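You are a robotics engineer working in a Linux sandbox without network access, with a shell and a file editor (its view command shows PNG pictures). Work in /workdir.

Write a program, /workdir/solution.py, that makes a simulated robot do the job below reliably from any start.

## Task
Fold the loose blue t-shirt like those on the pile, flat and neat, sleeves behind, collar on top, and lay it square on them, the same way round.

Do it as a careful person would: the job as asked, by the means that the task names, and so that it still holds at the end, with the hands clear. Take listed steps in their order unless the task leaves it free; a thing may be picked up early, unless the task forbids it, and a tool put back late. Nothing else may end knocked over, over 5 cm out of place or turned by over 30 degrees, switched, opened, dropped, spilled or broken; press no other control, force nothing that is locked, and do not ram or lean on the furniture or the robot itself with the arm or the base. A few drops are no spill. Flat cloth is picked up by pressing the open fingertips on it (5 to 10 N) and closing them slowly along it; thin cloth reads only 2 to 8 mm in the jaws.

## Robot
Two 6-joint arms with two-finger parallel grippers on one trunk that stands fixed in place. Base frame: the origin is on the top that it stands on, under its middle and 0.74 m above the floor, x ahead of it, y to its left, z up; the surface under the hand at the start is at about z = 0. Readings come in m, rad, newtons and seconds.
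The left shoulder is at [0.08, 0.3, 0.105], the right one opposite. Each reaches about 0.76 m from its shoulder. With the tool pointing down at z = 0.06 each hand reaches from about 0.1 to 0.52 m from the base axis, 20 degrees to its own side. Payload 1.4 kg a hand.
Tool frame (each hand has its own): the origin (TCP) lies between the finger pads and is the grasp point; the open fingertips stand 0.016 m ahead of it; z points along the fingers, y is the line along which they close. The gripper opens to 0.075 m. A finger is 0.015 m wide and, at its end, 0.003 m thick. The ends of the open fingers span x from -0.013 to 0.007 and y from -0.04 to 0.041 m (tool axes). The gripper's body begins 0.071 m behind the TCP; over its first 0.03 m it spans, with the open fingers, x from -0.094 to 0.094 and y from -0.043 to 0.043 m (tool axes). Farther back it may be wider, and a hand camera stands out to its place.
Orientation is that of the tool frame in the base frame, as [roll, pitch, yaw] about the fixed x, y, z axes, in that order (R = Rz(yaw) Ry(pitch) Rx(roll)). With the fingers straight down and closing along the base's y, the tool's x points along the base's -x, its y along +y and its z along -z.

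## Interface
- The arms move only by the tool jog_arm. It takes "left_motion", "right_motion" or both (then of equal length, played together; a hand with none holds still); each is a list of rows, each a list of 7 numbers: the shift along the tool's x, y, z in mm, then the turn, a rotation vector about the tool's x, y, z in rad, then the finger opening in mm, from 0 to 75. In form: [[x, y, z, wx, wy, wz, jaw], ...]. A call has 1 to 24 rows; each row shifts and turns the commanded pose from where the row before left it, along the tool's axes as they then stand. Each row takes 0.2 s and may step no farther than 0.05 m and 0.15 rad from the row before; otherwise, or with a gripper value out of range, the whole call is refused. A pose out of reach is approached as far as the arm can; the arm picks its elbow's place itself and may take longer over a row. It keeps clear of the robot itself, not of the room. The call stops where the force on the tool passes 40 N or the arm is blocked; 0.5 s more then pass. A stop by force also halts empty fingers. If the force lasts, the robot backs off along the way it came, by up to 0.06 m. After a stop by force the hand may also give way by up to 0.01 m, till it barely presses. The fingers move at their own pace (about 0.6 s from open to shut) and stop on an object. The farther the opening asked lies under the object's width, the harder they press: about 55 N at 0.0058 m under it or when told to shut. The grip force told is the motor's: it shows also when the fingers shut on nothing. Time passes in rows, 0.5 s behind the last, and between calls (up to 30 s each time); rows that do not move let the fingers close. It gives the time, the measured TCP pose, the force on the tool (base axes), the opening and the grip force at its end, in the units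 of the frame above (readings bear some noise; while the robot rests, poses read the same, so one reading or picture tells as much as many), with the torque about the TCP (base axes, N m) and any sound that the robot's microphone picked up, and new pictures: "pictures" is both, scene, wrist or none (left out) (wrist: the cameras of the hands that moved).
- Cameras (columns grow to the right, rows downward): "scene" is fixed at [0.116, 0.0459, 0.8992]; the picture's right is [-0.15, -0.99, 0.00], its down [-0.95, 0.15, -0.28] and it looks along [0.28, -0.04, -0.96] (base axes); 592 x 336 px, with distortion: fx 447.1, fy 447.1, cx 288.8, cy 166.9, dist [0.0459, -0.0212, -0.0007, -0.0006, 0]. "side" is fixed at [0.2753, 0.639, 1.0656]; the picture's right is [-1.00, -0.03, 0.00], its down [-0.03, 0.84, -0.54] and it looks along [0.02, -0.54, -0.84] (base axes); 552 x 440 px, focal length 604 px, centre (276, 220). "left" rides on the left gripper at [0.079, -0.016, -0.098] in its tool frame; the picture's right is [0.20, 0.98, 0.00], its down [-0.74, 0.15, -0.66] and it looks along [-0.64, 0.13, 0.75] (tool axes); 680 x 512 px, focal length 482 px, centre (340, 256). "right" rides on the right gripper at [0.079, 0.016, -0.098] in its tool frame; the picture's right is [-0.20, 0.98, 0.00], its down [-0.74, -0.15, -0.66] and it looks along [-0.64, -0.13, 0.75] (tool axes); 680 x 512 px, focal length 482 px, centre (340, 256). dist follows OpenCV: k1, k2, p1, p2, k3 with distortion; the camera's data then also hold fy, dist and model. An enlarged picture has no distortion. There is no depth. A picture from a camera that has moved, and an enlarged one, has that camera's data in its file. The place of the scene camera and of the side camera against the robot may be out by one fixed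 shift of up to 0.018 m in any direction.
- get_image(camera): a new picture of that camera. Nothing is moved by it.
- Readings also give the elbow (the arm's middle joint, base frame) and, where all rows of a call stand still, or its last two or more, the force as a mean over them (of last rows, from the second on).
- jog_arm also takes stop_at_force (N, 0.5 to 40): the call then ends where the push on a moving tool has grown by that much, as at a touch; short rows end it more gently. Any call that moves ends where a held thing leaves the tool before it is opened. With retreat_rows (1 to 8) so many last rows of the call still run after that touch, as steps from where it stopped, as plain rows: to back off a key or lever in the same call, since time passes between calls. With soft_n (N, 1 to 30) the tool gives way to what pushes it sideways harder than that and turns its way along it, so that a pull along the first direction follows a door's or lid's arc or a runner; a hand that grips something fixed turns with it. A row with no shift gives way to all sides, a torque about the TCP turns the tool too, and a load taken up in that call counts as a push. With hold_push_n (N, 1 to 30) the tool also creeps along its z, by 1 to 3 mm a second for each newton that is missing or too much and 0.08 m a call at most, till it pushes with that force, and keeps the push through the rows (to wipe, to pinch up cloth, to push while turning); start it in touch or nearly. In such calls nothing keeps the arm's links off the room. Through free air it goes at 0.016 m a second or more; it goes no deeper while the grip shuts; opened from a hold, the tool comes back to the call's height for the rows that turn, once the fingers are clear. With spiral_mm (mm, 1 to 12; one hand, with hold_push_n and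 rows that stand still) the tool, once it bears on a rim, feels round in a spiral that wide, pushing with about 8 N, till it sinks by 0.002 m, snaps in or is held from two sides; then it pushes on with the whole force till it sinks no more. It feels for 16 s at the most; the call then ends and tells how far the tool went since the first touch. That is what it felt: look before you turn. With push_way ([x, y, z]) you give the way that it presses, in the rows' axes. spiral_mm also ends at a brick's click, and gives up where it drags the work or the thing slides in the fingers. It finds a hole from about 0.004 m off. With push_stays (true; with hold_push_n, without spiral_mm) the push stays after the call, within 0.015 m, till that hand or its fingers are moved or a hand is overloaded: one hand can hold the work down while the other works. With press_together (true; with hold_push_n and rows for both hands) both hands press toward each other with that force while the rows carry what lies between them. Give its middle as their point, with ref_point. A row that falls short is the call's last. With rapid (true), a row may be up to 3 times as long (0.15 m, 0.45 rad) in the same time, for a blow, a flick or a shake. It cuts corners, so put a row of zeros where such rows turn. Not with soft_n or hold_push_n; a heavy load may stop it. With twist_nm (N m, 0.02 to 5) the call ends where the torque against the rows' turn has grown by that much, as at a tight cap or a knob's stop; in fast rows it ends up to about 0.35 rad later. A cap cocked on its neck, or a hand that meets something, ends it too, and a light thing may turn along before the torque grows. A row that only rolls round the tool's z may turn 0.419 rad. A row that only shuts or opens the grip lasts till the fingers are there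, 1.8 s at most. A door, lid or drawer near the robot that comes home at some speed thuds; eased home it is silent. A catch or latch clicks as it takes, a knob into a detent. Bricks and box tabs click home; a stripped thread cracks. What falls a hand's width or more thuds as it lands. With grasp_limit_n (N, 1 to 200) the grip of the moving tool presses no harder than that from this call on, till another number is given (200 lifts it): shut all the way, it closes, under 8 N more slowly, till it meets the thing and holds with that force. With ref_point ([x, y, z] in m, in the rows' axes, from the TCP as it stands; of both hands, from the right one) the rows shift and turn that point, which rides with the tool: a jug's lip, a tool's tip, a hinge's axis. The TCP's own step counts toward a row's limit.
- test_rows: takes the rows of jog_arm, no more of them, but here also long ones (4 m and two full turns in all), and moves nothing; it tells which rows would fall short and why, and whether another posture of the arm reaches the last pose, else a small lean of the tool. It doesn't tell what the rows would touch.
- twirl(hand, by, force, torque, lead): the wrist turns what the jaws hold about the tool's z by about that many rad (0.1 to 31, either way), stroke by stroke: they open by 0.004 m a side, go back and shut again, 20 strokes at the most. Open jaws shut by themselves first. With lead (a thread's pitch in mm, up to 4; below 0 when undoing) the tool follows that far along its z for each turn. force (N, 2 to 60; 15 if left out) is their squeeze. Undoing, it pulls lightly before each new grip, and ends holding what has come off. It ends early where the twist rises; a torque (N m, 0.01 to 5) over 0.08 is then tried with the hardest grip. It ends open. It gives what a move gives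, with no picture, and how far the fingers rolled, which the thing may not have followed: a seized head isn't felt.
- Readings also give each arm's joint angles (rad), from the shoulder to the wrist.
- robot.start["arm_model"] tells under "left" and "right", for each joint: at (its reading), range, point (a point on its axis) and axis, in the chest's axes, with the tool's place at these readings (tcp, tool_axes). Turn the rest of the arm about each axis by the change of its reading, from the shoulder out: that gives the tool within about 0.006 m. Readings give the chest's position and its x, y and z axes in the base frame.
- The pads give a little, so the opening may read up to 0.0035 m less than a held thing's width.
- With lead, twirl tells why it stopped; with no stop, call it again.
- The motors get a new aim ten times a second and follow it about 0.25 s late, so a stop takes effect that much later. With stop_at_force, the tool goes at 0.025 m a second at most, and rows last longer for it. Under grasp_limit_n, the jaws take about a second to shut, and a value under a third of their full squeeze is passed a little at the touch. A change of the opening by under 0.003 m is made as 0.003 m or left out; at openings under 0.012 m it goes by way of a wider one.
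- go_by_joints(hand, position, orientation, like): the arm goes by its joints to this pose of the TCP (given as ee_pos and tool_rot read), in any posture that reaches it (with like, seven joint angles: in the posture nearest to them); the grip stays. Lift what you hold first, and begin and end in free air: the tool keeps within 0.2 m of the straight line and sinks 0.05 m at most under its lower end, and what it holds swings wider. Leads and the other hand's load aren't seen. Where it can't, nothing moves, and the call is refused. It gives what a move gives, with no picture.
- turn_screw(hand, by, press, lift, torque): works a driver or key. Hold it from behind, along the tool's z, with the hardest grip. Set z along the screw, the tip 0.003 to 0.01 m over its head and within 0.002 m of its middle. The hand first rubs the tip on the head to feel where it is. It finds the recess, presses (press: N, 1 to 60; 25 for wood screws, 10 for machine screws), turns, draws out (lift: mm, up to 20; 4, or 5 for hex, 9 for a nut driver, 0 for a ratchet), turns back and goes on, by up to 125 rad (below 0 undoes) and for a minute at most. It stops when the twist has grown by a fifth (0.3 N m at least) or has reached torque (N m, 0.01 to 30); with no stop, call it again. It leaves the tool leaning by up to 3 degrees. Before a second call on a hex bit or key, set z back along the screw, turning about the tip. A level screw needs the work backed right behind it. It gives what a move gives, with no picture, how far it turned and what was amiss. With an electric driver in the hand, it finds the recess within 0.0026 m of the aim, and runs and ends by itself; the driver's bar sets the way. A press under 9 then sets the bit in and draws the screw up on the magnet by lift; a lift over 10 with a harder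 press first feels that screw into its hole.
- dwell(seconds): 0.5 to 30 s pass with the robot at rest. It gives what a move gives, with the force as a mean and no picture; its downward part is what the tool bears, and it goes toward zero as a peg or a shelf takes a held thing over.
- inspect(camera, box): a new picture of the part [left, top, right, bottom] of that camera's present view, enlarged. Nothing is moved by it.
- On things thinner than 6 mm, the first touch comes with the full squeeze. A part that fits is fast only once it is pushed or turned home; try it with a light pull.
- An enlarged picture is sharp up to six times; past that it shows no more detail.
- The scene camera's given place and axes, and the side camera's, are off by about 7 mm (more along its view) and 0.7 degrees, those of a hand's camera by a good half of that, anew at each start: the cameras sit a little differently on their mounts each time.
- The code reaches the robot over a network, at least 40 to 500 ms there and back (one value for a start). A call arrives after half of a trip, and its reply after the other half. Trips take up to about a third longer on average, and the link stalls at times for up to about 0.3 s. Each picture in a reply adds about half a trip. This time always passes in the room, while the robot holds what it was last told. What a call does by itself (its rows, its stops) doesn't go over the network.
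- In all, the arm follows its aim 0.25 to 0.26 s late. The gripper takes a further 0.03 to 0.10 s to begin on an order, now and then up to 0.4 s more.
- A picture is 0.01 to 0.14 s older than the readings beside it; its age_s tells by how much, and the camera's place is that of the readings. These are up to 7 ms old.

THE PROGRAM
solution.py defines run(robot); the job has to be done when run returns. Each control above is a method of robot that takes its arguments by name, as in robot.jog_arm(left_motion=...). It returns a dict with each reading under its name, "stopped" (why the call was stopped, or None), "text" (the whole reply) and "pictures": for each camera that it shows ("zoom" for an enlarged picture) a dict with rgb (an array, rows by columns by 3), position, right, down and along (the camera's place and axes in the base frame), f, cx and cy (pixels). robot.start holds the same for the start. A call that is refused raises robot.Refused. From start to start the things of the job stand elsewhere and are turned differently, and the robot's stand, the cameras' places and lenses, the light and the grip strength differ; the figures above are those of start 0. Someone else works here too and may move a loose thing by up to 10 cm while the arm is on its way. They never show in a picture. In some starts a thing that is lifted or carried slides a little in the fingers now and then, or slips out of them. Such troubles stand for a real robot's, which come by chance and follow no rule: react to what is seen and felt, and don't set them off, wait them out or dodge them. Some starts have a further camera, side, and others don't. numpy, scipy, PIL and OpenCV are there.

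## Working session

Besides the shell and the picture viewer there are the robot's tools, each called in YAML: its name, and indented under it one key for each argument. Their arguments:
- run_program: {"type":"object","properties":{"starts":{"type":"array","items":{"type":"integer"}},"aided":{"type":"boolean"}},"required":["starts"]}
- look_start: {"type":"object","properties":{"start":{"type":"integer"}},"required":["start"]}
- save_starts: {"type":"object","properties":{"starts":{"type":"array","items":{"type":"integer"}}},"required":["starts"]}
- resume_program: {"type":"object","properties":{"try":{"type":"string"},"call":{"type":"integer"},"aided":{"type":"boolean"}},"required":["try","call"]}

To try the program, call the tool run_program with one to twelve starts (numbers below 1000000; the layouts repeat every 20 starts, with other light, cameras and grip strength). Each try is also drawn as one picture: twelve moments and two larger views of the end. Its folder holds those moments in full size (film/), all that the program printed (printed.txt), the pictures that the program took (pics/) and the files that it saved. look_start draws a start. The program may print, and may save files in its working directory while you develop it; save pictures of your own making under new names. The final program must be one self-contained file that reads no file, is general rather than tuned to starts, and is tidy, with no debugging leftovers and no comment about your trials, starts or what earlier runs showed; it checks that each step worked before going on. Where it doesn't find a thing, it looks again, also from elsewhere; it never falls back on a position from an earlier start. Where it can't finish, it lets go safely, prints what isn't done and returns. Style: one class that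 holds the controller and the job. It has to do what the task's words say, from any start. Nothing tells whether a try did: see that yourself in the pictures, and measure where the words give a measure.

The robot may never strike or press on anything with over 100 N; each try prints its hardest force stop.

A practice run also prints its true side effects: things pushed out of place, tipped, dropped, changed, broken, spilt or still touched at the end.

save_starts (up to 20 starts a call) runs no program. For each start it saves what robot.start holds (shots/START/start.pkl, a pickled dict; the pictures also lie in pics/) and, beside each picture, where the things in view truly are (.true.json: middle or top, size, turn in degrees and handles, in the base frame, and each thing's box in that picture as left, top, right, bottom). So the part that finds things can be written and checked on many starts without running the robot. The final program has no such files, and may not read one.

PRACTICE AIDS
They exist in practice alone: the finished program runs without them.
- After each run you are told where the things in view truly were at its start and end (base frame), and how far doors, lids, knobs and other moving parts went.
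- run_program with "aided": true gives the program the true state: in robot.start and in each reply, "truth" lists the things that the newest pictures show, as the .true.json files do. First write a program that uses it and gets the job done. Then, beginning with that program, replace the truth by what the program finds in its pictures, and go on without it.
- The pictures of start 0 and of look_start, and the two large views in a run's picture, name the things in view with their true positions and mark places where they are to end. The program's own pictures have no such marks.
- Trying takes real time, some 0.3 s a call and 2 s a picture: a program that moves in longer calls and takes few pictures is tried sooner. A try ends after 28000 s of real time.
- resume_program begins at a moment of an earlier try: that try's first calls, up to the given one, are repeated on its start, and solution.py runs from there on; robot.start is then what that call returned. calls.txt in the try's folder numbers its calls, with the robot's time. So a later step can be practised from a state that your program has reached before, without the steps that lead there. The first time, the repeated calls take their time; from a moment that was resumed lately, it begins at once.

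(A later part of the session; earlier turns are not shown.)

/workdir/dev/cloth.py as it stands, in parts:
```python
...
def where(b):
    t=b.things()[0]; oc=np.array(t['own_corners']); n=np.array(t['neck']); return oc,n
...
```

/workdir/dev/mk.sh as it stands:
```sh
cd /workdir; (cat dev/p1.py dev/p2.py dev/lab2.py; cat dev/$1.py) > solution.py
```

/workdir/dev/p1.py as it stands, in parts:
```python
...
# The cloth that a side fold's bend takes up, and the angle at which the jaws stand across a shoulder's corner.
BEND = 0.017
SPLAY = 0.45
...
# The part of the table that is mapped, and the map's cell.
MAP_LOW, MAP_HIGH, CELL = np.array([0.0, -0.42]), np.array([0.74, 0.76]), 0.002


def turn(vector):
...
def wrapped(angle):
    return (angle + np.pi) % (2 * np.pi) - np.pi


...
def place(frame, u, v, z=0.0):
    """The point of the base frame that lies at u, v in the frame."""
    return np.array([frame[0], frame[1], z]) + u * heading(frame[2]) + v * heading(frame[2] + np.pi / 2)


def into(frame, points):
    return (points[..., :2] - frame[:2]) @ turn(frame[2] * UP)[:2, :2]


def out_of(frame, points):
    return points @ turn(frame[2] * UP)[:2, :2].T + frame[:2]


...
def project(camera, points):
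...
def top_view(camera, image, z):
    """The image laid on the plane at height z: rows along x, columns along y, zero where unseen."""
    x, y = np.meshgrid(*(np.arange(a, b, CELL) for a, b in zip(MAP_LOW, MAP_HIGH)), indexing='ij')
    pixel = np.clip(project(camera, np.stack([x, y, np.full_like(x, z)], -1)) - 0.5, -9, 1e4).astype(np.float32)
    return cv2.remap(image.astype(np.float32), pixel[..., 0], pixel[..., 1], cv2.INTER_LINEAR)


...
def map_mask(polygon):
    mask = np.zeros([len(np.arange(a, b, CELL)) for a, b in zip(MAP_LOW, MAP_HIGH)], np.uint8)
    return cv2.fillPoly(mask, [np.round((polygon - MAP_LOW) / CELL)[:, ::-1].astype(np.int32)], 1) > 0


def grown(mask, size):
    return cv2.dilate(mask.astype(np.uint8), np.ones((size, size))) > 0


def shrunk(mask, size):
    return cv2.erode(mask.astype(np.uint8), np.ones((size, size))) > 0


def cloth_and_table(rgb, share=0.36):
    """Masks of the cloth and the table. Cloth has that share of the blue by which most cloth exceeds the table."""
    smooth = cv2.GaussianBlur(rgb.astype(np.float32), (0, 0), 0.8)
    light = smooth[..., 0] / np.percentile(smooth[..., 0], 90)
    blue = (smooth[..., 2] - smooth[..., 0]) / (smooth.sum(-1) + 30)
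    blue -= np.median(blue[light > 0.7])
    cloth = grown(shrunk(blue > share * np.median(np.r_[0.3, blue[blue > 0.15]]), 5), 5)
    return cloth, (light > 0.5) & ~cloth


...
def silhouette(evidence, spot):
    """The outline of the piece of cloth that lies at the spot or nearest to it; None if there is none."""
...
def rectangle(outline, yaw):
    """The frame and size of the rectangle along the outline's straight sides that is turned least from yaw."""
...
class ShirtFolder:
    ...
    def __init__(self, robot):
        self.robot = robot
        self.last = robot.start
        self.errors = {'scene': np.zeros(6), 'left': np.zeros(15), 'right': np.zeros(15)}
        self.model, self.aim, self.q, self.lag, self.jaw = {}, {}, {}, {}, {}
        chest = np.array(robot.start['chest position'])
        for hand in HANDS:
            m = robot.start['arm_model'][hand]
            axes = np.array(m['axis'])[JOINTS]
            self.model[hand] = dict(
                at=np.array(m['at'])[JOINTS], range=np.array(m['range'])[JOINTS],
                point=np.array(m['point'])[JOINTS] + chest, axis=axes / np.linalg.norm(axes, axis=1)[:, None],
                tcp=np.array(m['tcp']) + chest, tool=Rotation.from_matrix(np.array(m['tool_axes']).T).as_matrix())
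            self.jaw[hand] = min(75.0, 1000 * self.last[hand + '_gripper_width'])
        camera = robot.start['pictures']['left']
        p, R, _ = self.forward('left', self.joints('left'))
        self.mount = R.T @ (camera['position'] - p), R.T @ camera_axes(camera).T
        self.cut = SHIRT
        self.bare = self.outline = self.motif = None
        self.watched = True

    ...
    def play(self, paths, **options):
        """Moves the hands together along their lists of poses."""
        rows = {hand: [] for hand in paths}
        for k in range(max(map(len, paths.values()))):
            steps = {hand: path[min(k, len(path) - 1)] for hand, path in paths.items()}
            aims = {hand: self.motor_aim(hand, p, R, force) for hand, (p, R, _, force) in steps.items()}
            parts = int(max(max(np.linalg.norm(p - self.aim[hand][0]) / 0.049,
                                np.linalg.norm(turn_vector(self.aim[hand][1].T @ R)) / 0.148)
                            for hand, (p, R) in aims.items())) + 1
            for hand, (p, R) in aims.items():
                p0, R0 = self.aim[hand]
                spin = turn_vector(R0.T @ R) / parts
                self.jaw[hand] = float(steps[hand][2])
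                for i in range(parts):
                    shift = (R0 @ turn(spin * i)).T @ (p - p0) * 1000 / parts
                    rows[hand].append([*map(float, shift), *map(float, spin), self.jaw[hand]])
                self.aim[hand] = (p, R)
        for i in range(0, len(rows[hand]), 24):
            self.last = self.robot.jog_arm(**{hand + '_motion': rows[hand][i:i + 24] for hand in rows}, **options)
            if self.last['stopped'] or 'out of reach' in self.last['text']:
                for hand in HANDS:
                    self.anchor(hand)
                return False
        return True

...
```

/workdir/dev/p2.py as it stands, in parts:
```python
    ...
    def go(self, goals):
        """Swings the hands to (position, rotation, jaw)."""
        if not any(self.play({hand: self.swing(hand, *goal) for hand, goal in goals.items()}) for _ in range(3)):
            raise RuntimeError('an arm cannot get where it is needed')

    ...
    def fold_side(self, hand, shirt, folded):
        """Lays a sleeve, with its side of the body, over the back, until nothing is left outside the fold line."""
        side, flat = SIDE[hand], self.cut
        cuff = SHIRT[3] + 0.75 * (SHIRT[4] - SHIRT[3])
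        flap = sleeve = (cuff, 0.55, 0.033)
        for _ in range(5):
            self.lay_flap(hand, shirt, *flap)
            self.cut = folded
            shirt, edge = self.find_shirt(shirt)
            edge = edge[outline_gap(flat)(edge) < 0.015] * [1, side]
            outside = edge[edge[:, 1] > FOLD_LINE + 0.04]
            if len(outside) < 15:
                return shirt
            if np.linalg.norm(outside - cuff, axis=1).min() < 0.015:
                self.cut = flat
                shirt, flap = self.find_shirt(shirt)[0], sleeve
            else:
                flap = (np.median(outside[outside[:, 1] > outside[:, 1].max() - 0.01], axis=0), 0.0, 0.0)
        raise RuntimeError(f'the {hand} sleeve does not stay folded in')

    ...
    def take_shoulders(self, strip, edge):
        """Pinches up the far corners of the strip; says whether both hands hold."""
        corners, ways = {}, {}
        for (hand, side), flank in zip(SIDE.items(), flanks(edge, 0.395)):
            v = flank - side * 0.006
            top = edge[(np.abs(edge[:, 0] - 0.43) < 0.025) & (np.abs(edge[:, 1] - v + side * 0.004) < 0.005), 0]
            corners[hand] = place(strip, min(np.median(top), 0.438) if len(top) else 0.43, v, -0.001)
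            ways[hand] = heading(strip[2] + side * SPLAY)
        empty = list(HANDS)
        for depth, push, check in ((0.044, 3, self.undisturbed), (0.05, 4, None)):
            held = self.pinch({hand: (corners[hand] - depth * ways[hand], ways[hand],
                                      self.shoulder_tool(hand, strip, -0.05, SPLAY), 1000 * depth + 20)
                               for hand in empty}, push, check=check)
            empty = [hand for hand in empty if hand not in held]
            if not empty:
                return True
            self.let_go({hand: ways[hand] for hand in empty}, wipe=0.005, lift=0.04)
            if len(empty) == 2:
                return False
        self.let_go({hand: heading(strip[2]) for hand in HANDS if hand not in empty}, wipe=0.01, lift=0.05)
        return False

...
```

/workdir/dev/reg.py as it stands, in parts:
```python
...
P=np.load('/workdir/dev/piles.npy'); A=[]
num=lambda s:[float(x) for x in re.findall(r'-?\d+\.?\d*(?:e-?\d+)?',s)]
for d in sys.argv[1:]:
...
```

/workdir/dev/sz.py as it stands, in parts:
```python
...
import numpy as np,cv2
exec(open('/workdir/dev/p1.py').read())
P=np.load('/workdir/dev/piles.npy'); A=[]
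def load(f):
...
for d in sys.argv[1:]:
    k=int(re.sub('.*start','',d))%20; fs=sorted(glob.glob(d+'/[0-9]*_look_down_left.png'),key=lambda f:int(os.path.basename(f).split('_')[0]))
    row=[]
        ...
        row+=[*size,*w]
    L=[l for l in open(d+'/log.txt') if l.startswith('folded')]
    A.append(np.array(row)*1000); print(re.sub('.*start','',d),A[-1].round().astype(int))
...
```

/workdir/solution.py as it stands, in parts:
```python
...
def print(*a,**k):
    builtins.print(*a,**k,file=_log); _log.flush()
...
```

View /tmp/a.png

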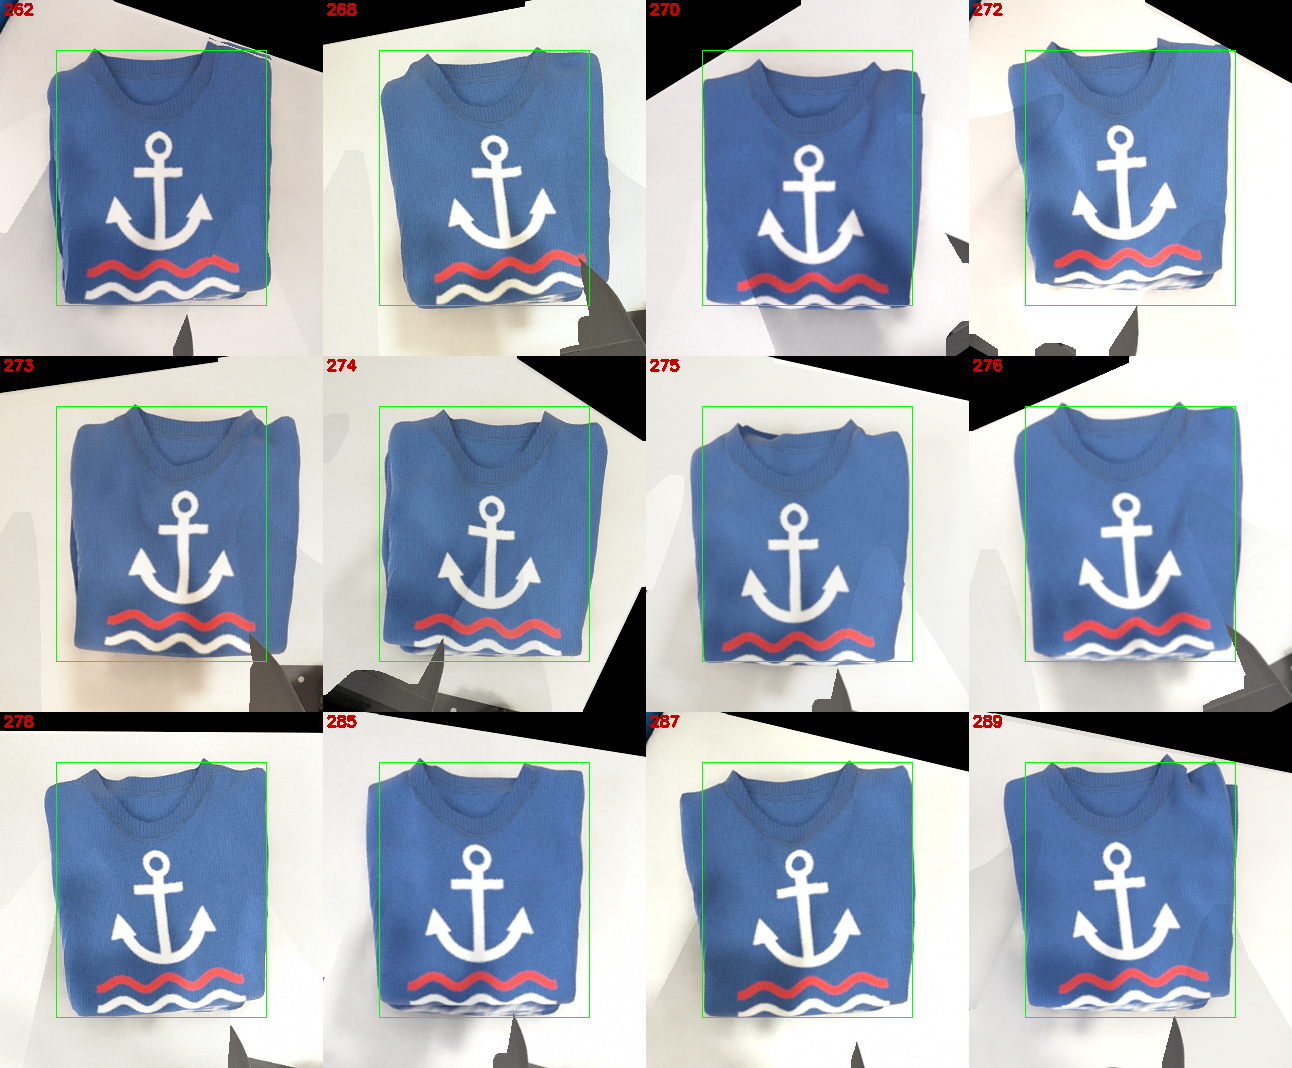

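```bash
cd /workdir; python3 - <<'E'
p=open('dev/p1.py').read()
p=p.replace("""MAP_LOW, MAP_HIGH, CELL = np.array([0.0, -0.42]), np.array([0.74, 0.76]), 0.002
""","""MAP_LOW, MAP_HIGH, CELL = np.array([0.0, -0.42]), np.array([0.74, 0.76]), 0.002
MAP_X, MAP_Y = np.meshgrid(*(np.arange(low, high, CELL) for low, high in zip(MAP_LOW, MAP_HIGH)), indexing='ij')
""")
p=p.replace("""    x, y = np.meshgrid(*(np.arange(a, b, CELL) for a, b in zip(MAP_LOW, MAP_HIGH)), indexing='ij')
    pixel = np.clip(project(camera, np.stack([x, y, np.full_like(x, z)], -1)) - 0.5, -9, 1e4).astype(np.float32)
""","""    cells = np.stack([MAP_X, MAP_Y, np.full_like(MAP_X, z)], -1)
    pixel = np.clip(project(camera, cells) - 0.5, -9, 1e4).astype(np.float32)
""")
p=p.replace("""    mask = np.zeros([len(np.arange(a, b, CELL)) for a, b in zip(MAP_LOW, MAP_HIGH)], np.uint8)
    return cv2.fillPoly(mask, [np.round((polygon - MAP_LOW) / CELL)[:, ::-1].astype(np.int32)], 1) > 0
""","""    corners = np.round((polygon - MAP_LOW) / CELL)[:, ::-1].astype(np.int32)
    return cv2.fillPoly(np.zeros(MAP_X.shape, np.uint8), [corners], 1) > 0
""")
p=p.replace("self.watched = True","self.watched = np.ones(MAP_X.shape, bool)")
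p=p.replace('''"""Masks of the cloth and the table. Cloth has that share of the blue by which most cloth exceeds the table."""''','''"""Masks of cloth and table, parted at that share of the way from the table's hue to the cloth's blue."""''')
p=p.replace('''        """Moves the hands together along their lists of poses."""''','''        """Moves the hands together along their lists of poses; says if they got there. A stop resets both aims."""''')
open('dev/p1.py','w').write(p)
E
cp dev/p1.py dev/p1_v27.py; cp dev/p2.py dev/p2_v27.py
cat dev/p1.py dev/p2.py > solution.py; awk 'length>120' solution.py; python3 -m pyflakes solution.py 2>/dev/null; python3 - <<'E'
import numpy as np,cv2,json
n={}; exec(open('/workdir/solution.py').read(),n); o={}; exec(open('/workdir/dev/p1_v26.py').read(),o)
c=json.load(open('/workdir/runs/035_start262/00_find_shirt_scene.json')); c={k:(np.array(v) if isinstance(v,list) else v) for k,v in c.items()}; im=cv2.imread('/workdir/runs/035_start262/00_find_shirt_scene.png')[...,0]
print(np.array_equal(n['top_view'](c,im,0.003),o['top_view'](c,im,0.003)), np.array_equal(n['map_mask'](n['SHIRT']+0.1),o['map_mask'](n['SHIRT']+0.1)))
E
cat > dev/last2.py <<'E'
"""usage: last2.py out cols runs... : for the bare program: the last overhead pair, with the pile's outline as the same camera saw it before"""
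import sys,glob,re,os,json
import numpy as np,cv2
exec(open('/workdir/dev/p1.py').read())
P=np.load('/workdir/dev/piles.npy'); out,cols=sys.argv[1],int(sys.argv[2]); ims=[]; RES=0.0009
def load(f):
    c=json.load(open(f[:-4]+'.json')); c={k:(np.array(v) if isinstance(v,list) else v) for k,v in c.items()}; c['rgb']=cv2.imread(f)[...,::-1].copy(); return c
def sil(pair,z,near):
    ev=0
    for c in pair:
        cl,tb=cloth_and_table(c['rgb']); ev=ev+top_view(c,1.0*cl-tb,z)
    return silhouette(np.clip(ev,-1,1),near)
for d in sys.argv[3:]:
    k=int(re.sub('.*start','',d))%20; C=[load(f) for f in sorted(glob.glob(d+'/pics/*_left.png'))]
    C=[c for c in C if c['position'][2]>0.33 and c['along'][2]<-0.97]; pairs=[C[i:i+2] for i in range(0,len(C)-1,2)]
    best=None
    for pr in pairs[:-2]:
        dist=np.linalg.norm(pr[0]['position'][:2]-pairs[-1][0]['position'][:2])
        if dist>0.06: continue
        o=sil(pr,0.03,P[k]); fr,size=rectangle(o,P[k][2])
        if np.abs(size-[0.221,0.187]).max()<0.008 and (best is None or dist<best[0]-0.004): best=(dist,fr,size)
    pile=best[1] if best else P[k]
    o=sil(pairs[-1],0.057,pile); fr,size=rectangle(o,pile[2]); q=into(pile,o)*1000
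    print(re.sub('.*start','',d),'size %.0f x %.0f'%tuple(size*1000),'turn %.0f deg'%np.degrees(wrapped(fr[2]-pile[2])),'u %.0f..%.0f v %.0f..%.0f'%(q[:,0].min(),q[:,0].max(),q[:,1].min(),q[:,1].max()),'pile seen' if best else 'pile from truth')
    u,v=np.meshgrid(np.arange(0.16,-0.16,-RES),np.arange(0.145,-0.145,-RES),indexing='ij'); xy=out_of(pile,np.stack([u,v],-1)); L=[]
    for c in pairs[-1]:
        px=(project(c,np.dstack([xy,0*u+0.057]))-0.5).astype(np.float32); L.append(cv2.remap(c['rgb'],px[...,0],px[...,1],cv2.INTER_LINEAR)[...,::-1].copy())
    g=L[1].astype(int); dark=(np.ptp(g,axis=2)<0.3*g.max(2)+6)&(g.max(2)<0.45*np.percentile(g.max(2),95))
    dark=grown(shrunk(dark,5),13); im=np.where(dark[...,None],L[0],L[1]); im=(255*(im/255.)**0.7).astype(np.uint8)
    cv2.rectangle(im,(int((0.145-0.0945)/RES),int((0.16-0.1145)/RES)),(int((0.145+0.0945)/RES),int((0.16+0.1145)/RES)),(0,255,0),1)
    cv2.putText(im,re.sub('.*start','',d),(3,14),0,0.5,(0,0,200),2); ims.append(im)
while len(ims)%cols: ims.append(ims[0]*0)
cv2.imwrite(out,np.vstack([np.hstack(ims[i:i+cols]) for i in range(0,len(ims),cols)]))
E
ls runs/035_start273/pics | tail -5; python3 dev/last2.py /tmp/a.png 4 runs/035_start27[234]
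```

```text
True True
202_left.png
204_left.json
204_left.png
205_left.json
205_left.png
272 size 208 x 187 turn 0 deg u -109..97 v -90..95 pile from truth
273 size 224 x 208 turn 0 deg u -107..115 v -114..92 pile seen
274 size 188 x 170 turn -2 deg u 16..205 v -315..-147 pile from truth
```

run_program:
  starts: [1000,1001,1002,1003,1004,1005,1006,1007,1008,1009]

```text
start 1000: the program ran to its end; ended at 352 s after 171 calls; force stops 0; side effects: none; picture: runs/036_start1000/film.png
truly, at the start (base frame, m): blue t-shirt middle [0.364, 0.051, 0.002], its own corners (two of the hem, then the upper outer ends) [[0.141, -0.126, 0.002], [0.125, 0.207, 0.002], [0.467, 0.309, 0.003], [0.491, -0.195, 0.003]], the middle of its top edge [0.567, 0.061, 0.002], 100% lying open; folded blue t-shirt middle [0.236, 0.496, 0.031], turned -62.0 degrees; folded blue t-shirt middle [0.239, 0.484, 0.01], turned -64.0 degrees
truly, at the end (base frame, m): blue t-shirt middle [0.229, 0.49, 0.053], its own corners (two of the hem, then the upper outer ends) [[0.271, 0.581, 0.047], [0.332, 0.466, 0.047], [0.26, 0.52, 0.054], [0.246, 0.508, 0.046]], the middle of its top edge [0.328, 0.541, 0.043], 28% lying open; folded blue t-shirt middle [0.237, 0.496, 0.031], turned -62.0 degrees; folded blue t-shirt middle [0.239, 0.484, 0.01], turned -64.0 degrees

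start 1001: the program ran to its end; ended at 403 s after 193 calls; force stops 0; side effects: none; picture: runs/036_start1001/film.png
truly, at the start (base frame, m): blue t-shirt middle [0.369, -0.043, 0.002], its own corners (two of the hem, then the upper outer ends) [[0.165, -0.242, 0.002], [0.115, 0.087, 0.002], [0.445, 0.224, 0.003], [0.52, -0.275, 0.003]], the middle of its top edge [0.57, -0.013, 0.002], 100% lying open; folded blue t-shirt middle [0.235, 0.492, 0.031], turned -84.0 degrees; folded blue t-shirt middle [0.237, 0.488, 0.01], turned -87.0 degrees
truly, at the end (base frame, m): blue t-shirt middle [0.226, 0.496, 0.052], its own corners (two of the hem, then the upper outer ends) [[0.31, 0.549, 0.048], [0.314, 0.429, 0.047], [0.27, 0.507, 0.053], [0.239, 0.506, 0.046]], the middle of its top edge [0.328, 0.521, 0.048], 27% lying open; folded blue t-shirt middle [0.235, 0.493, 0.031], turned -84.0 degrees; folded blue t-shirt middle [0.237, 0.488, 0.01], turned -86.0 degrees

start 1002: the program ran to its end; ended at 423 s after 197 calls; force stops 0; side effects: none; picture: runs/036_start1002/film.png
truly, at the start (base frame, m): blue t-shirt middle [0.317, 0.018, 0.002], its own corners (two of the hem, then the upper outer ends) [[0.046, -0.072, 0.002], [0.145, 0.246, 0.002], [0.502, 0.225, 0.003], [0.351, -0.257, 0.003]], the middle of its top edge [0.51, -0.042, 0.002], 100% lying open; folded blue t-shirt middle [0.255, 0.529, 0.031], turned -62.0 degrees; folded blue t-shirt middle [0.257, 0.517, 0.01], turned -65.0 degrees
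truly, at the end (base frame, m): blue t-shirt middle [0.254, 0.54, 0.053], its own corners (two of the hem, then the upper outer ends) [[0.296, 0.63, 0.047], [0.364, 0.506, 0.047], [0.286, 0.588, 0.06], [0.277, 0.565, 0.046]], the middle of its top edge [0.352, 0.589, 0.042], 28% lying open; folded blue t-shirt middle [0.255, 0.529, 0.031], turned -62.0 degrees; folded blue t-shirt middle [0.257, 0.517, 0.01], turned -65.0 degrees

start 1003: the program ran to its end; ended at 396 s after 185 calls; force stops 0; side effects: none; picture: runs/036_start1003/film.png
truly, at the start (base frame, m): blue t-shirt middle [0.305, 0.012, 0.002], its own corners (two of the hem, then the upper outer ends) [[0.124, -0.209, 0.002], [0.038, 0.112, 0.002], [0.35, 0.285, 0.003], [0.481, -0.202, 0.003]], the middle of its top edge [0.501, 0.064, 0.002], 100% lying open; folded blue t-shirt middle [0.277, 0.518, 0.031], turned -85.0 degrees; folded blue t-shirt middle [0.279, 0.513, 0.01], turned -87.0 degrees
truly, at the end (base frame, m): blue t-shirt middle [0.274, 0.515, 0.052], its own corners (two of the hem, then the upper outer ends) [[0.351, 0.574, 0.048], [0.36, 0.445, 0.053], [0.309, 0.562, 0.054], [0.311, 0.483, 0.046]], the middle of its top edge [0.385, 0.541, 0.043], 28% lying open; folded blue t-shirt middle [0.275, 0.522, 0.031], turned -84.0 degrees; folded blue t-shirt middle [0.279, 0.513, 0.01], turned -87.0 degrees

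start 1004: the program ran to its end; ended at 408 s after 202 calls; force stops 1, the hardest at 40 N; side effects: none; picture: runs/036_start1004/film.png
truly, at the start (base frame, m): blue t-shirt middle [0.329, -0.058, 0.002], its own corners (two of the hem, then the upper outer ends) [[0.153, -0.283, 0.002], [0.06, 0.037, 0.002], [0.369, 0.216, 0.003], [0.509, -0.269, 0.003]], the middle of its top edge [0.524, -0.002, 0.002], 100% lying open; folded blue t-shirt middle [0.317, 0.372, 0.031], turned -115.0 degrees; folded blue t-shirt middle [0.31, 0.37, 0.01], turned -118.0 degrees
truly, at the end (base frame, m): blue t-shirt middle [0.315, 0.37, 0.053], its own corners (two of the hem, then the upper outer ends) [[0.416, 0.377, 0.047], [0.358, 0.267, 0.046], [0.347, 0.365, 0.047], [0.356, 0.379, 0.046]], the middle of its top edge [0.415, 0.335, 0.047], 27% lying open; folded blue t-shirt middle [0.317, 0.372, 0.031], turned -115.0 degrees; folded blue t-shirt middle [0.31, 0.37, 0.01], turned -118.0 degrees

start 1005: the program ran to its end; ended at 375 s after 183 calls; force stops 0; side effects: none; picture: runs/036_start1005/film.png
truly, at the start (base frame, m): blue t-shirt middle [0.44, 0.081, 0.002], its own corners (two of the hem, then the upper outer ends) [[0.233, -0.115, 0.002], [0.188, 0.215, 0.002], [0.52, 0.346, 0.003], [0.588, -0.154, 0.003]], the middle of its top edge [0.641, 0.108, 0.002], 100% lying open; folded blue t-shirt middle [0.241, 0.469, 0.031], turned -74.0 degrees; folded blue t-shirt middle [0.243, 0.466, 0.01], turned -77.0 degrees
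truly, at the end (base frame, m): blue t-shirt middle [0.24, 0.464, 0.052], its own corners (two of the hem, then the upper outer ends) [[0.323, 0.552, 0.05], [0.342, 0.41, 0.047], [0.265, 0.519, 0.048], [0.227, 0.47, 0.047]], the middle of its top edge [0.34, 0.496, 0.049], 28% lying open; folded blue t-shirt middle [0.24, 0.469, 0.031], turned -74.0 degrees; folded blue t-shirt middle [0.243, 0.466, 0.01], turned -77.0 degrees

start 1006: the program ran to its end; ended at 384 s after 187 calls; force stops 0; side effects: none; picture: runs/036_start1006/film.png
truly, at the start (base frame, m): blue t-shirt middle [0.337, -0.035, 0.002], its own corners (two of the hem, then the upper outer ends) [[0.08, -0.158, 0.002], [0.139, 0.17, 0.002], [0.495, 0.193, 0.003], [0.405, -0.304, 0.003]], the middle of its top edge [0.537, -0.071, 0.002], 100% lying open; folded blue t-shirt middle [0.297, 0.416, 0.031], turned -104.0 degrees; folded blue t-shirt middle [0.293, 0.407, 0.01], turned -107.0 degrees
truly, at the end (base frame, m): blue t-shirt middle [0.291, 0.418, 0.053], its own corners (two of the hem, then the upper outer ends) [[0.391, 0.469, 0.048], [0.344, 0.33, 0.047], [0.35, 0.434, 0.047], [0.293, 0.483, 0.06]], the middle of its top edge [0.396, 0.384, 0.043], 29% lying open; folded blue t-shirt middle [0.297, 0.419, 0.031], turned -104.0 degrees; folded blue t-shirt middle [0.293, 0.407, 0.01], turned -107.0 degrees

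start 1007: the program ran to its end; ended at 395 s after 180 calls; force stops 0; side effects: none; picture: runs/036_start1007/film.png
truly, at the start (base frame, m): blue t-shirt middle [0.378, 0.01, 0.002], its own corners (two of the hem, then the upper outer ends) [[0.202, -0.215, 0.002], [0.109, 0.105, 0.002], [0.418, 0.284, 0.003], [0.558, -0.201, 0.003]], the middle of its top edge [0.573, 0.066, 0.002], 100% lying open; folded blue t-shirt middle [0.24, 0.534, 0.031], turned -61.0 degrees; folded blue t-shirt middle [0.242, 0.523, 0.01], turned -64.0 degrees
truly, at the end (base frame, m): blue t-shirt middle [0.234, 0.537, 0.052], its own corners (two of the hem, then the upper outer ends) [[0.283, 0.634, 0.048], [0.35, 0.507, 0.047], [0.254, 0.576, 0.047], [0.212, 0.561, 0.047]], the middle of its top edge [0.324, 0.596, 0.043], 29% lying open; folded blue t-shirt middle [0.238, 0.536, 0.031], turned -60.0 degrees; folded blue t-shirt middle [0.242, 0.523, 0.01], turned -63.0 degrees

start 1008: the program ran to its end; ended at 385 s after 182 calls; force stops 0; side effects: none; picture: runs/036_start1008/film.png
truly, at the start (base frame, m): blue t-shirt middle [0.414, 0.0, 0.002], its own corners (two of the hem, then the upper outer ends) [[0.208, -0.198, 0.002], [0.161, 0.132, 0.002], [0.492, 0.266, 0.003], [0.563, -0.234, 0.003]], the middle of its top edge [0.615, 0.028, 0.002], 100% lying open; folded blue t-shirt middle [0.241, 0.47, 0.031], turned -96.0 degrees
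truly, at the end (base frame, m): blue t-shirt middle [0.236, 0.47, 0.053], its own corners (two of the hem, then the upper outer ends) [[0.326, 0.537, 0.048], [0.312, 0.393, 0.046], [0.28, 0.5, 0.046], [0.247, 0.51, 0.047]], the middle of its top edge [0.348, 0.457, 0.043], 28% lying open; folded blue t-shirt middle [0.239, 0.457, 0.01], turned -99.0 degrees

start 1009: the program ran to its end; ended at 422 s after 199 calls; force stops 0; side effects: none; picture: runs/036_start1009/film.png
truly, at the start (base frame, m): blue t-shirt middle [0.356, -0.066, 0.002], its own corners (two of the hem, then the upper outer ends) [[0.113, -0.216, 0.002], [0.137, 0.116, 0.002], [0.488, 0.177, 0.003], [0.453, -0.326, 0.003]], the middle of its top edge [0.558, -0.081, 0.002], 100% lying open; folded blue t-shirt middle [0.313, 0.448, 0.031], turned -87.0 degrees; folded blue t-shirt middle [0.313, 0.441, 0.01], turned -90.0 degrees
truly, at the end (base frame, m): blue t-shirt middle [0.306, 0.443, 0.052], its own corners (two of the hem, then the upper outer ends) [[0.401, 0.507, 0.053], [0.388, 0.361, 0.047], [0.358, 0.495, 0.053], [0.282, 0.421, 0.047]], the middle of its top edge [0.415, 0.463, 0.043], 29% lying open; folded blue t-shirt middle [0.312, 0.449, 0.031], turned -87.0 degrees; folded blue t-shirt middle [0.313, 0.441, 0.01], turned -90.0 degrees
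```

```bash
cd /workdir; cat runs/036_*/printed.txt; ls runs/036_start1000/pics | grep left.png | tr '\n' ' '; python3 dev/last2.py /tmp/a.png 5 runs/036_*; grep -n -i "stop\|force" runs/036_start1004/calls.txt
```

```text
000_left.png 015_left.png 018_left.png 020_left.png 081_left.png 083_left.png 085_left.png 088_left.png 090_left.png 092_left.png 103_left.png 105_left.png 115_left.png 117_left.png 119_left.png 121_left.png 133_left.png 135_left.png 194_left.png 196_left.png 1000 size 232 x 205 turn -3 deg u -116..114 v -112..91 pile seen
1001 size 213 x 201 turn 0 deg u -107..104 v -92..107 pile seen
1002 size 221 x 197 turn -3 deg u -101..122 v -95..101 pile seen
1003 size 224 x 205 turn 5 deg u -109..114 v -107..103 pile seen
1004 size 210 x 189 turn 1 deg u -97..111 v -96..91 pile seen
1005 size 222 x 199 turn 1 deg u -104..115 v -104..92 pile seen
1006 size 220 x 201 turn -0 deg u -105..112 v -102..97 pile seen
1007 size 225 x 213 turn 1 deg u -110..112 v -99..112 pile seen
1008 size 222 x 198 turn 2 deg u -108..116 v -98..99 pile seen
1009 size 225 x 210 turn 2 deg u -109..116 v -109..98 pile seen
```

View /tmp/a.png

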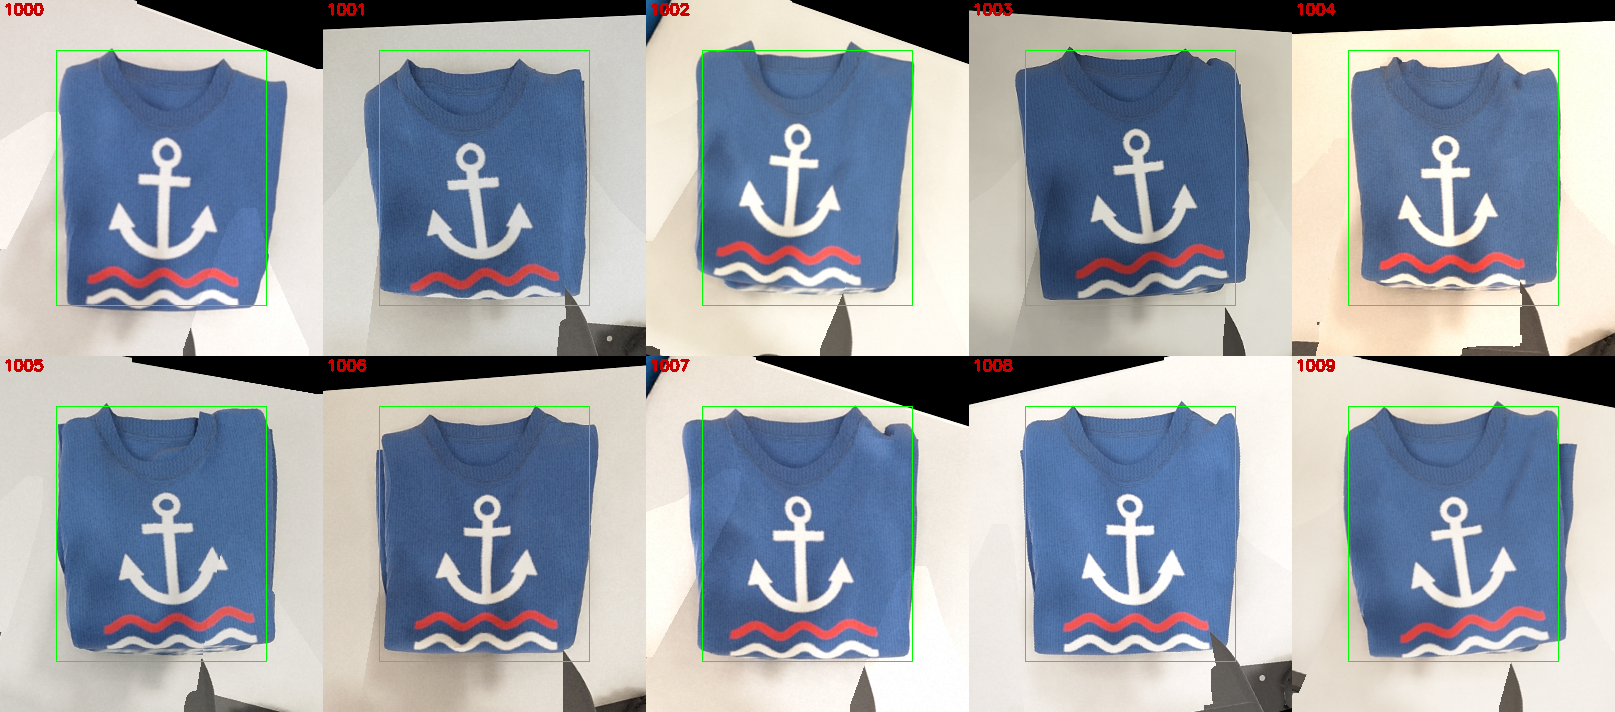

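```bash
cd /workdir; cat > dev/wd.py <<'E'
"""usage: wd.py runs...: widths along the strip, and of the bundle at its stages"""
import sys,glob,re,os,json
import numpy as np,cv2
exec(open('/workdir/dev/p1.py').read())
np.set_printoptions(precision=0,suppress=True,linewidth=220)
num=lambda s:[float(x) for x in re.findall(r'-?\d+\.?\d*(?:e-?\d+)?',s)]
def load(f):
    c=json.load(open(f[:-4]+'.json')); c={k:(np.array(v) if isinstance(v,list) else v) for k,v in c.items()}; c['rgb']=cv2.imread(f)[...,::-1].copy(); return c
def sil(fs,z,near):
    ev=0
    for f in fs:
        c=load(f); cl,tb=cloth_and_table(c['rgb']); ev=ev+top_view(c,1.0*cl-tb,z)
    return silhouette(np.clip(ev,-1,1),near)
P=np.load('/workdir/dev/piles.npy'); A=[]
for d in sys.argv[1:]:
    k=int(re.sub('.*start','',d))%20; L=open(d+'/log.txt').read().split('\n')
    i=[j for j,l in enumerate(L) if l.startswith('sides')][0]; fr=np.array(num([l for l in L[:i] if l.startswith('shirt')][-1])[:3])
    q=into(fr,sil(glob.glob(d+'/*_sides.png'),0.008,place(fr,0.2,0)))
    def lr(q,us): return [[q[np.abs(q[:,0]-u)<0.006,1].max()+0.001,-q[np.abs(q[:,0]-u)<0.006,1].min()+0.001] for u in us]
    s=np.array(lr(q,(0.025,0.11,0.21,0.31,0.39)))*1000; row=[*s[:,0],*s[:,1]]
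    fs=sorted(glob.glob(d+'/[0-9]*_look_down_left.png'),key=lambda f:int(os.path.basename(f).split('_')[0]))
    b=np.array(num([l for l in L if l.startswith('folded')][0])[:3]); n=int(os.path.basename(glob.glob(d+'/*_half.png')[0]).split('_')[0])
    pre=[f for f in fs if int(os.path.basename(f).split('_')[0])<n][-2:]
    q=into(b,sil(pre,0.015,b)); row+=list(np.array(lr(q,(-0.08,0,0.075))).sum(1)*1000)
    o=sil(fs[-2:],0.057,P[k]); f2,_=rectangle(o,P[k][2]); row+=list(np.array(lr(into(f2,o),(-0.08,0,0.075))).sum(1)*1000)
    A.append(row); r=np.array(row); print(d[-4:],'L',r[:5],'R',r[5:10],'half',r[10:13],'end',r[13:])
for r in (np.mean(A,0),np.std(A,0)): print('     L',r[:5],'R',r[5:10],'half',r[10:13],'end',r[13:])
E
python3 dev/wd.py runs/035_* $(ls -d runs/034_* | grep -v 262); python3 dev/wd.py runs/033_* | tail -2
```

```text
t262 L [93. 90. 88. 90. 96.] R [ 92.  94.  93.  96. 100.] half [182. 190. 196.] end [183. 197. 201.]
t268 L [89. 87. 85. 89. 93.] R [86. 87. 87. 89. 93.] half [180. 186. 188.] end [182. 190. 196.]
t270 L [93. 90. 87. 91. 93.] R [79. 93. 93. 92. 94.] half [185. 190. 195.] end [183. 193. 198.]
t272 L [89. 86. 82. 88. 93.] R [84. 88. 89. 91. 93.] half [176. 183. 185.] end [171. 186. 198.]
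t273 L [93. 92. 94. 94. 97.] R [91. 92. 91. 92. 95.] half [194. 198. 197.] end [188. 202. 202.]
t274 L [90. 89. 85. 88. 93.] R [39. 93. 93. 92. 95.] half [179. 186. 187.] end [178. 192. 195.]
t275 L [83. 83. 76. 84. 92.] R [80. 86. 89. 88. 92.] half [174. 179. 181.] end [174. 190. 193.]
t276 L [88. 92. 90. 92. 95.] R [88. 92. 88. 91. 93.] half [179. 186. 185.] end [179. 194. 201.]
t278 L [85. 86. 83. 88. 93.] R [83. 87. 87. 89. 93.] half [177. 181. 184.] end [178. 191. 199.]
t285 L [86. 86. 83. 87. 92.] R [84. 87. 89. 90. 92.] half [177. 183. 186.] end [177. 188. 193.]
t287 L [96. 91. 85. 90. 94.] R [77. 94. 95. 93. 95.] half [185. 189. 194.] end [184. 198. 207.]
t289 L [94. 90. 85. 90. 94.] R [49. 91. 88. 91. 92.] half [180. 184. 185.] end [182. 194. 207.]
t260 L [88. 87. 89. 90. 95.] R [84. 89. 90. 91. 95.] half [183. 185. 187.] end [181. 192. 192.]
t261 L [93. 90. 87. 90. 93.] R [87. 94. 95. 93. 97.] half [180. 182. 185.] end [174. 184. 198.]
t263 L [96. 93. 91. 92. 95.] R [92. 93. 90. 91. 93.] half [189. 193. 192.] end [185. 195. 195.]
t264 L [83. 83. 80. 87. 94.] R [-14.  86.  88.  91.  94.] half [175. 182. 185.] end [171. 193. 200.]
t265 L [90. 90. 90. 89. 94.] R [89. 90. 89. 89. 92.] half [183. 185. 189.] end [184. 199. 203.]
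t266 L [92. 92. 89. 90. 94.] R [93. 92. 91. 92. 94.] half [184. 188. 191.] end [182. 189. 197.]
t267 L [98. 92. 85. 90. 93.] R [89. 96. 96. 92. 94.] half [182. 183. 189.] end [187. 200. 207.]
t269 L [95. 92. 85. 90. 97.] R [90. 93. 94. 93. 95.] half [187. 194. 192.] end [186. 202. 204.]
t271 L [95. 92. 88. 90. 94.] R [15. 91. 94. 92. 95.] half [183. 187. 186.] end [179. 197. 194.]
t277 L [93. 90. 84. 89. 93.] R [90. 94. 93. 92. 94.] half [182. 189. 192.] end [181. 197. 203.]
t279 L [96. 93. 89. 92. 97.] R [91. 92. 90. 91. 95.] half [189. 189. 190.] end [182. 200. 193.]
     L [91. 89. 86. 90. 94.] R [76. 91. 91. 91. 94.] half [182. 187. 189.] end [181. 194. 199.]
     L [4. 3. 4. 2. 1.] R [27.  3.  3.  2.  2.] half [5. 4. 4.] end [5. 5. 5.]
     L [88. 88. 87. 91. 97.] R [82. 88. 90. 92. 96.] half [183. 188. 192.] end [184. 196. 199.]
     L [4. 4. 5. 2. 1.] R [11.  4.  3.  2.  2.] half [5. 4. 5.] end [5. 5. 5.]
```

```bash
cd /workdir; python3 - <<'E'
import cv2,glob,numpy as np
ims=[]
for d in sorted(glob.glob('runs/035_*'))[:12]:
    i=cv2.imread(glob.glob(d+'/*_sides.png')[0]); h,w=i.shape[:2]; i=i[int(.1*h):int(.95*h),int(.25*w):int(.8*w)]; i=cv2.resize(i,(270,int(270*i.shape[0]/i.shape[1])),interpolation=cv2.INTER_AREA); i=cv2.resize(i,(270,340))
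    i=(255*(i/255.)**0.55).astype(np.uint8); cv2.putText(i,d[-3:],(3,14),0,0.5,(0,0,200),2); ims.append(i)
cv2.imwrite('/tmp/b.png',np.vstack([np.hstack(ims[:6]),np.hstack(ims[6:])]))
E
```

```text
(no output)
```

View /tmp/b.png

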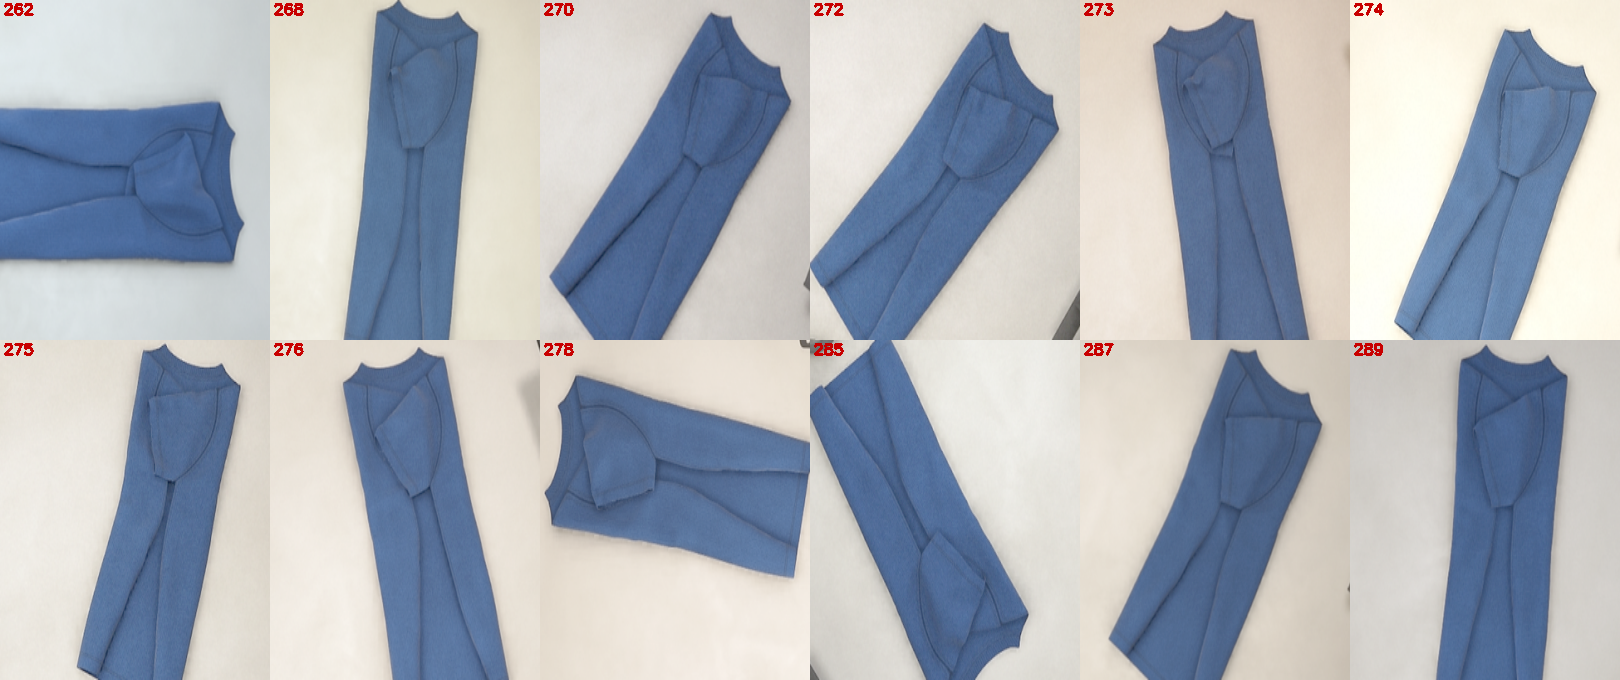

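```bash
cd /workdir; grep -n go_by runs/036_start1004/calls.txt; ls runs/036_start1004/pics | grep png | tr '\n' ' '; echo; grep -h -B4 "^STOP.*40 N" runs/02[5-9]_*/log.txt runs/03*/log.txt | cut -c1-110 | grep -v "^--"; python3 - <<'E'
import glob,re,numpy as np
# forces and errors after the first sweep and at the end of the shoulder pinch
A={'l':[],'r':[]}
for f in sorted(glob.glob('/workdir/runs/03[345]_*/log.txt')):
    L=open(f).read().split('\n'); I=[i for i,l in enumerate(L) if l.startswith('fold_half.take_shoulders.pinch')]
    if len(I)<2: continue
    for j,h in ((1,'l'),(2,'r')):
        row=[]
        for i in I[:2]:
            n=[float(x) for x in re.findall(r'-?\d+\.?\d*',L[i+j])]; row+=n[3:]
        A[h].append(row)
np.set_printoptions(precision=1,suppress=True,linewidth=200)
for h in A: print(h,'err3 rot3 F3 w | x2\n',np.mean(A[h],0),'\n',np.std(A[h],0))
E
```

```text
1:1 0.8 s go_by_joints
2:2 1.6 s go_by_joints
74:74 141.2 s go_by_joints
75:75 142.0 s go_by_joints
200:200 403.1 s go_by_joints
201:201 403.9 s go_by_joints
000_left.png 000_right.png 000_scene.png 000_side.png 004_scene.png 006_scene.png 012_scene.png 014_scene.png 020_scene.png 021_scene.png 023_left.png 026_left.png 028_left.png 032_right.png 035_right.png 037_right.png 040_scene.png 043_scene.png 045_scene.png 054_scene.png 055_scene.png 057_scene.png 063_scene.png 065_scene.png 074_scene.png 075_scene.png 077_scene.png 094_scene.png 096_scene.png 102_scene.png 110_left.png 112_left.png 114_left.png 116_left.png 118_left.png 121_left.png 131_left.png 133_left.png 141_left.png 143_left.png 150_left.png 152_left.png 155_left.png 157_left.png 167_left.png 170_left.png 228_left.png 230_left.png 
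take_shoulders.pinch.press rt475 t119.2 
    r p[ 494 -132   28] err[0 0 4] rot[1 0 0] F[6 2 9] w59.8
fold_half.take_shoulders.pinch rt488 t120.7 
    r p[ 490 -128   26] err[1 1 4] rot[1 0 0] F[ 9 -2  7] w47.8
STOP stopped in row 7 (right hand): the force on the tool passed its limit at 40 N (the readings are from afte
pinch.hover.go rt845 t235.8 
    l p[355 380  93] err[2 0 2] rot[ 0 -1  0] F[-4  0  0] w65.9
drag.pinch.press rt865 t238.8 
    l p[352 382  31] err[-1  2 10] rot[ 1  0 -1] F[-2  0 12] w65.9
STOP stopped in row 3 (left hand): the force on the tool passed its limit at 40 N (the readings are from after
    r p[ 489 -155   28] err[0 0 5] rot[ 0 -1  0] F[-1 -2  6] w64.4
fold_half.take_shoulders.pinch rt373 t163.3 
    l p[493  17  18] err[-14  -3  -4] rot[-2 -2  0] F[2 0 2] w52.1
    r p[ 487 -153   27] err[ 3 -1  5] rot[ 1 -1  0] F[10 -2  7] w52.1
STOP stopped in row 5 (right hand): the force on the tool passed its limit at 40 N (the readings are from afte
pinch.hover.go rt796 t225.4 
    l p[343 326  90] err[ 0  1 -1] rot[ 0 -1  1] F[-6  0 -1] w66.5
drag.pinch.press rt810 t228.4 
    l p[342 328  29] err[-1  3  8] rot[ 1 -1 -1] F[-1 -2 13] w66.1
STOP stopped in row 4 (left hand): the force on the tool passed its limit at 40 N (the readings are from after
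take_shoulders.pinch.press rt636 t178.4 
    r p[ 488 -168   29] err[ 0 -3  5] rot[ 0 -1  0] F[-1  1  8] w70.3
fold_half.take_shoulders.pinch rt648 t179.8 
    r p[ 486 -164   28] err[ 2 -2  5] rot[ 0 -1  0] F[ 7 -4  8] w58.1
STOP stopped in row 5 (right hand): the force on the tool passed its limit at 40 N (the readings are from afte
    r p[ 482 -138   22] err[-1  1 -1] rot[0 0 1] F[2 0 5] w63.6
fold_half.take_shoulders.pinch rt330 t123.3 
    l p[500  35  22] err[-2 -3  0] rot[-2 -4  0] F[-2  2  2] w52.1
    r p[ 480 -135   21] err[ 1  1 -1] rot[1 0 0] F[ 9 -2  4] w52.1
STOP stopped in row 6 (right hand): the force on the tool passed its limit at 40 N (the readings are from afte
l err3 rot3 F3 w | x2
 [-1.8 -4.3  1.2 -2.7 -4.   0.4 -0.3  1.8  2.5 52.1 -2.  -1.6  5.1 -1.1 -0.2  0.6  3.3 -0.4  5.3  4.4] 
 [3.5 1.7 3.  1.1 1.9 0.7 4.6 2.2 1.9 0.2 2.9 1.7 2.9 0.9 1.4 0.6 6.3 2.6 2.6 2.3]
r err3 rot3 F3 w | x2
 [ 2.3 -0.   1.6  0.5 -0.4 -0.   9.3 -2.1  6.1 52.1  3.2  0.1  3.7  0.5 -0.4 -0.8  6.7  0.   6.3  3.2] 
 [1.7 1.5 2.8 0.5 0.6 0.2 1.  0.8 1.  0.3 3.7 2.3 2.9 0.5 0.9 0.4 1.3 0.7 1.5 1.9]
```

```bash
cd /workdir; cp solution.py dev/final_a.py; sed -i 's/^BEND = 0.017/BEND = 0.016/' dev/p1.py; sed -i 's/(cuff, 0.55, 0.033)/(cuff, 0.55, 0.037)/; s/self.shoulder_tool(hand, strip, -0.05, SPLAY)/self.shoulder_tool(hand, strip, 0.01, SPLAY)/' dev/p2.py; cat dev/p1.py dev/p2.py | diff - dev/final_a.py; sh dev/mk.sh e29
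```

```text
40c40
< BEND = 0.016
---
> BEND = 0.017
837c837
<         flap = sleeve = (cuff, 0.55, 0.037)
---
>         flap = sleeve = (cuff, 0.55, 0.033)
875c875
<                                       self.shoulder_tool(hand, strip, 0.01, SPLAY), 1000 * depth + 20)
---
>                                       self.shoulder_tool(hand, strip, -0.05, SPLAY), 1000 * depth + 20)
```

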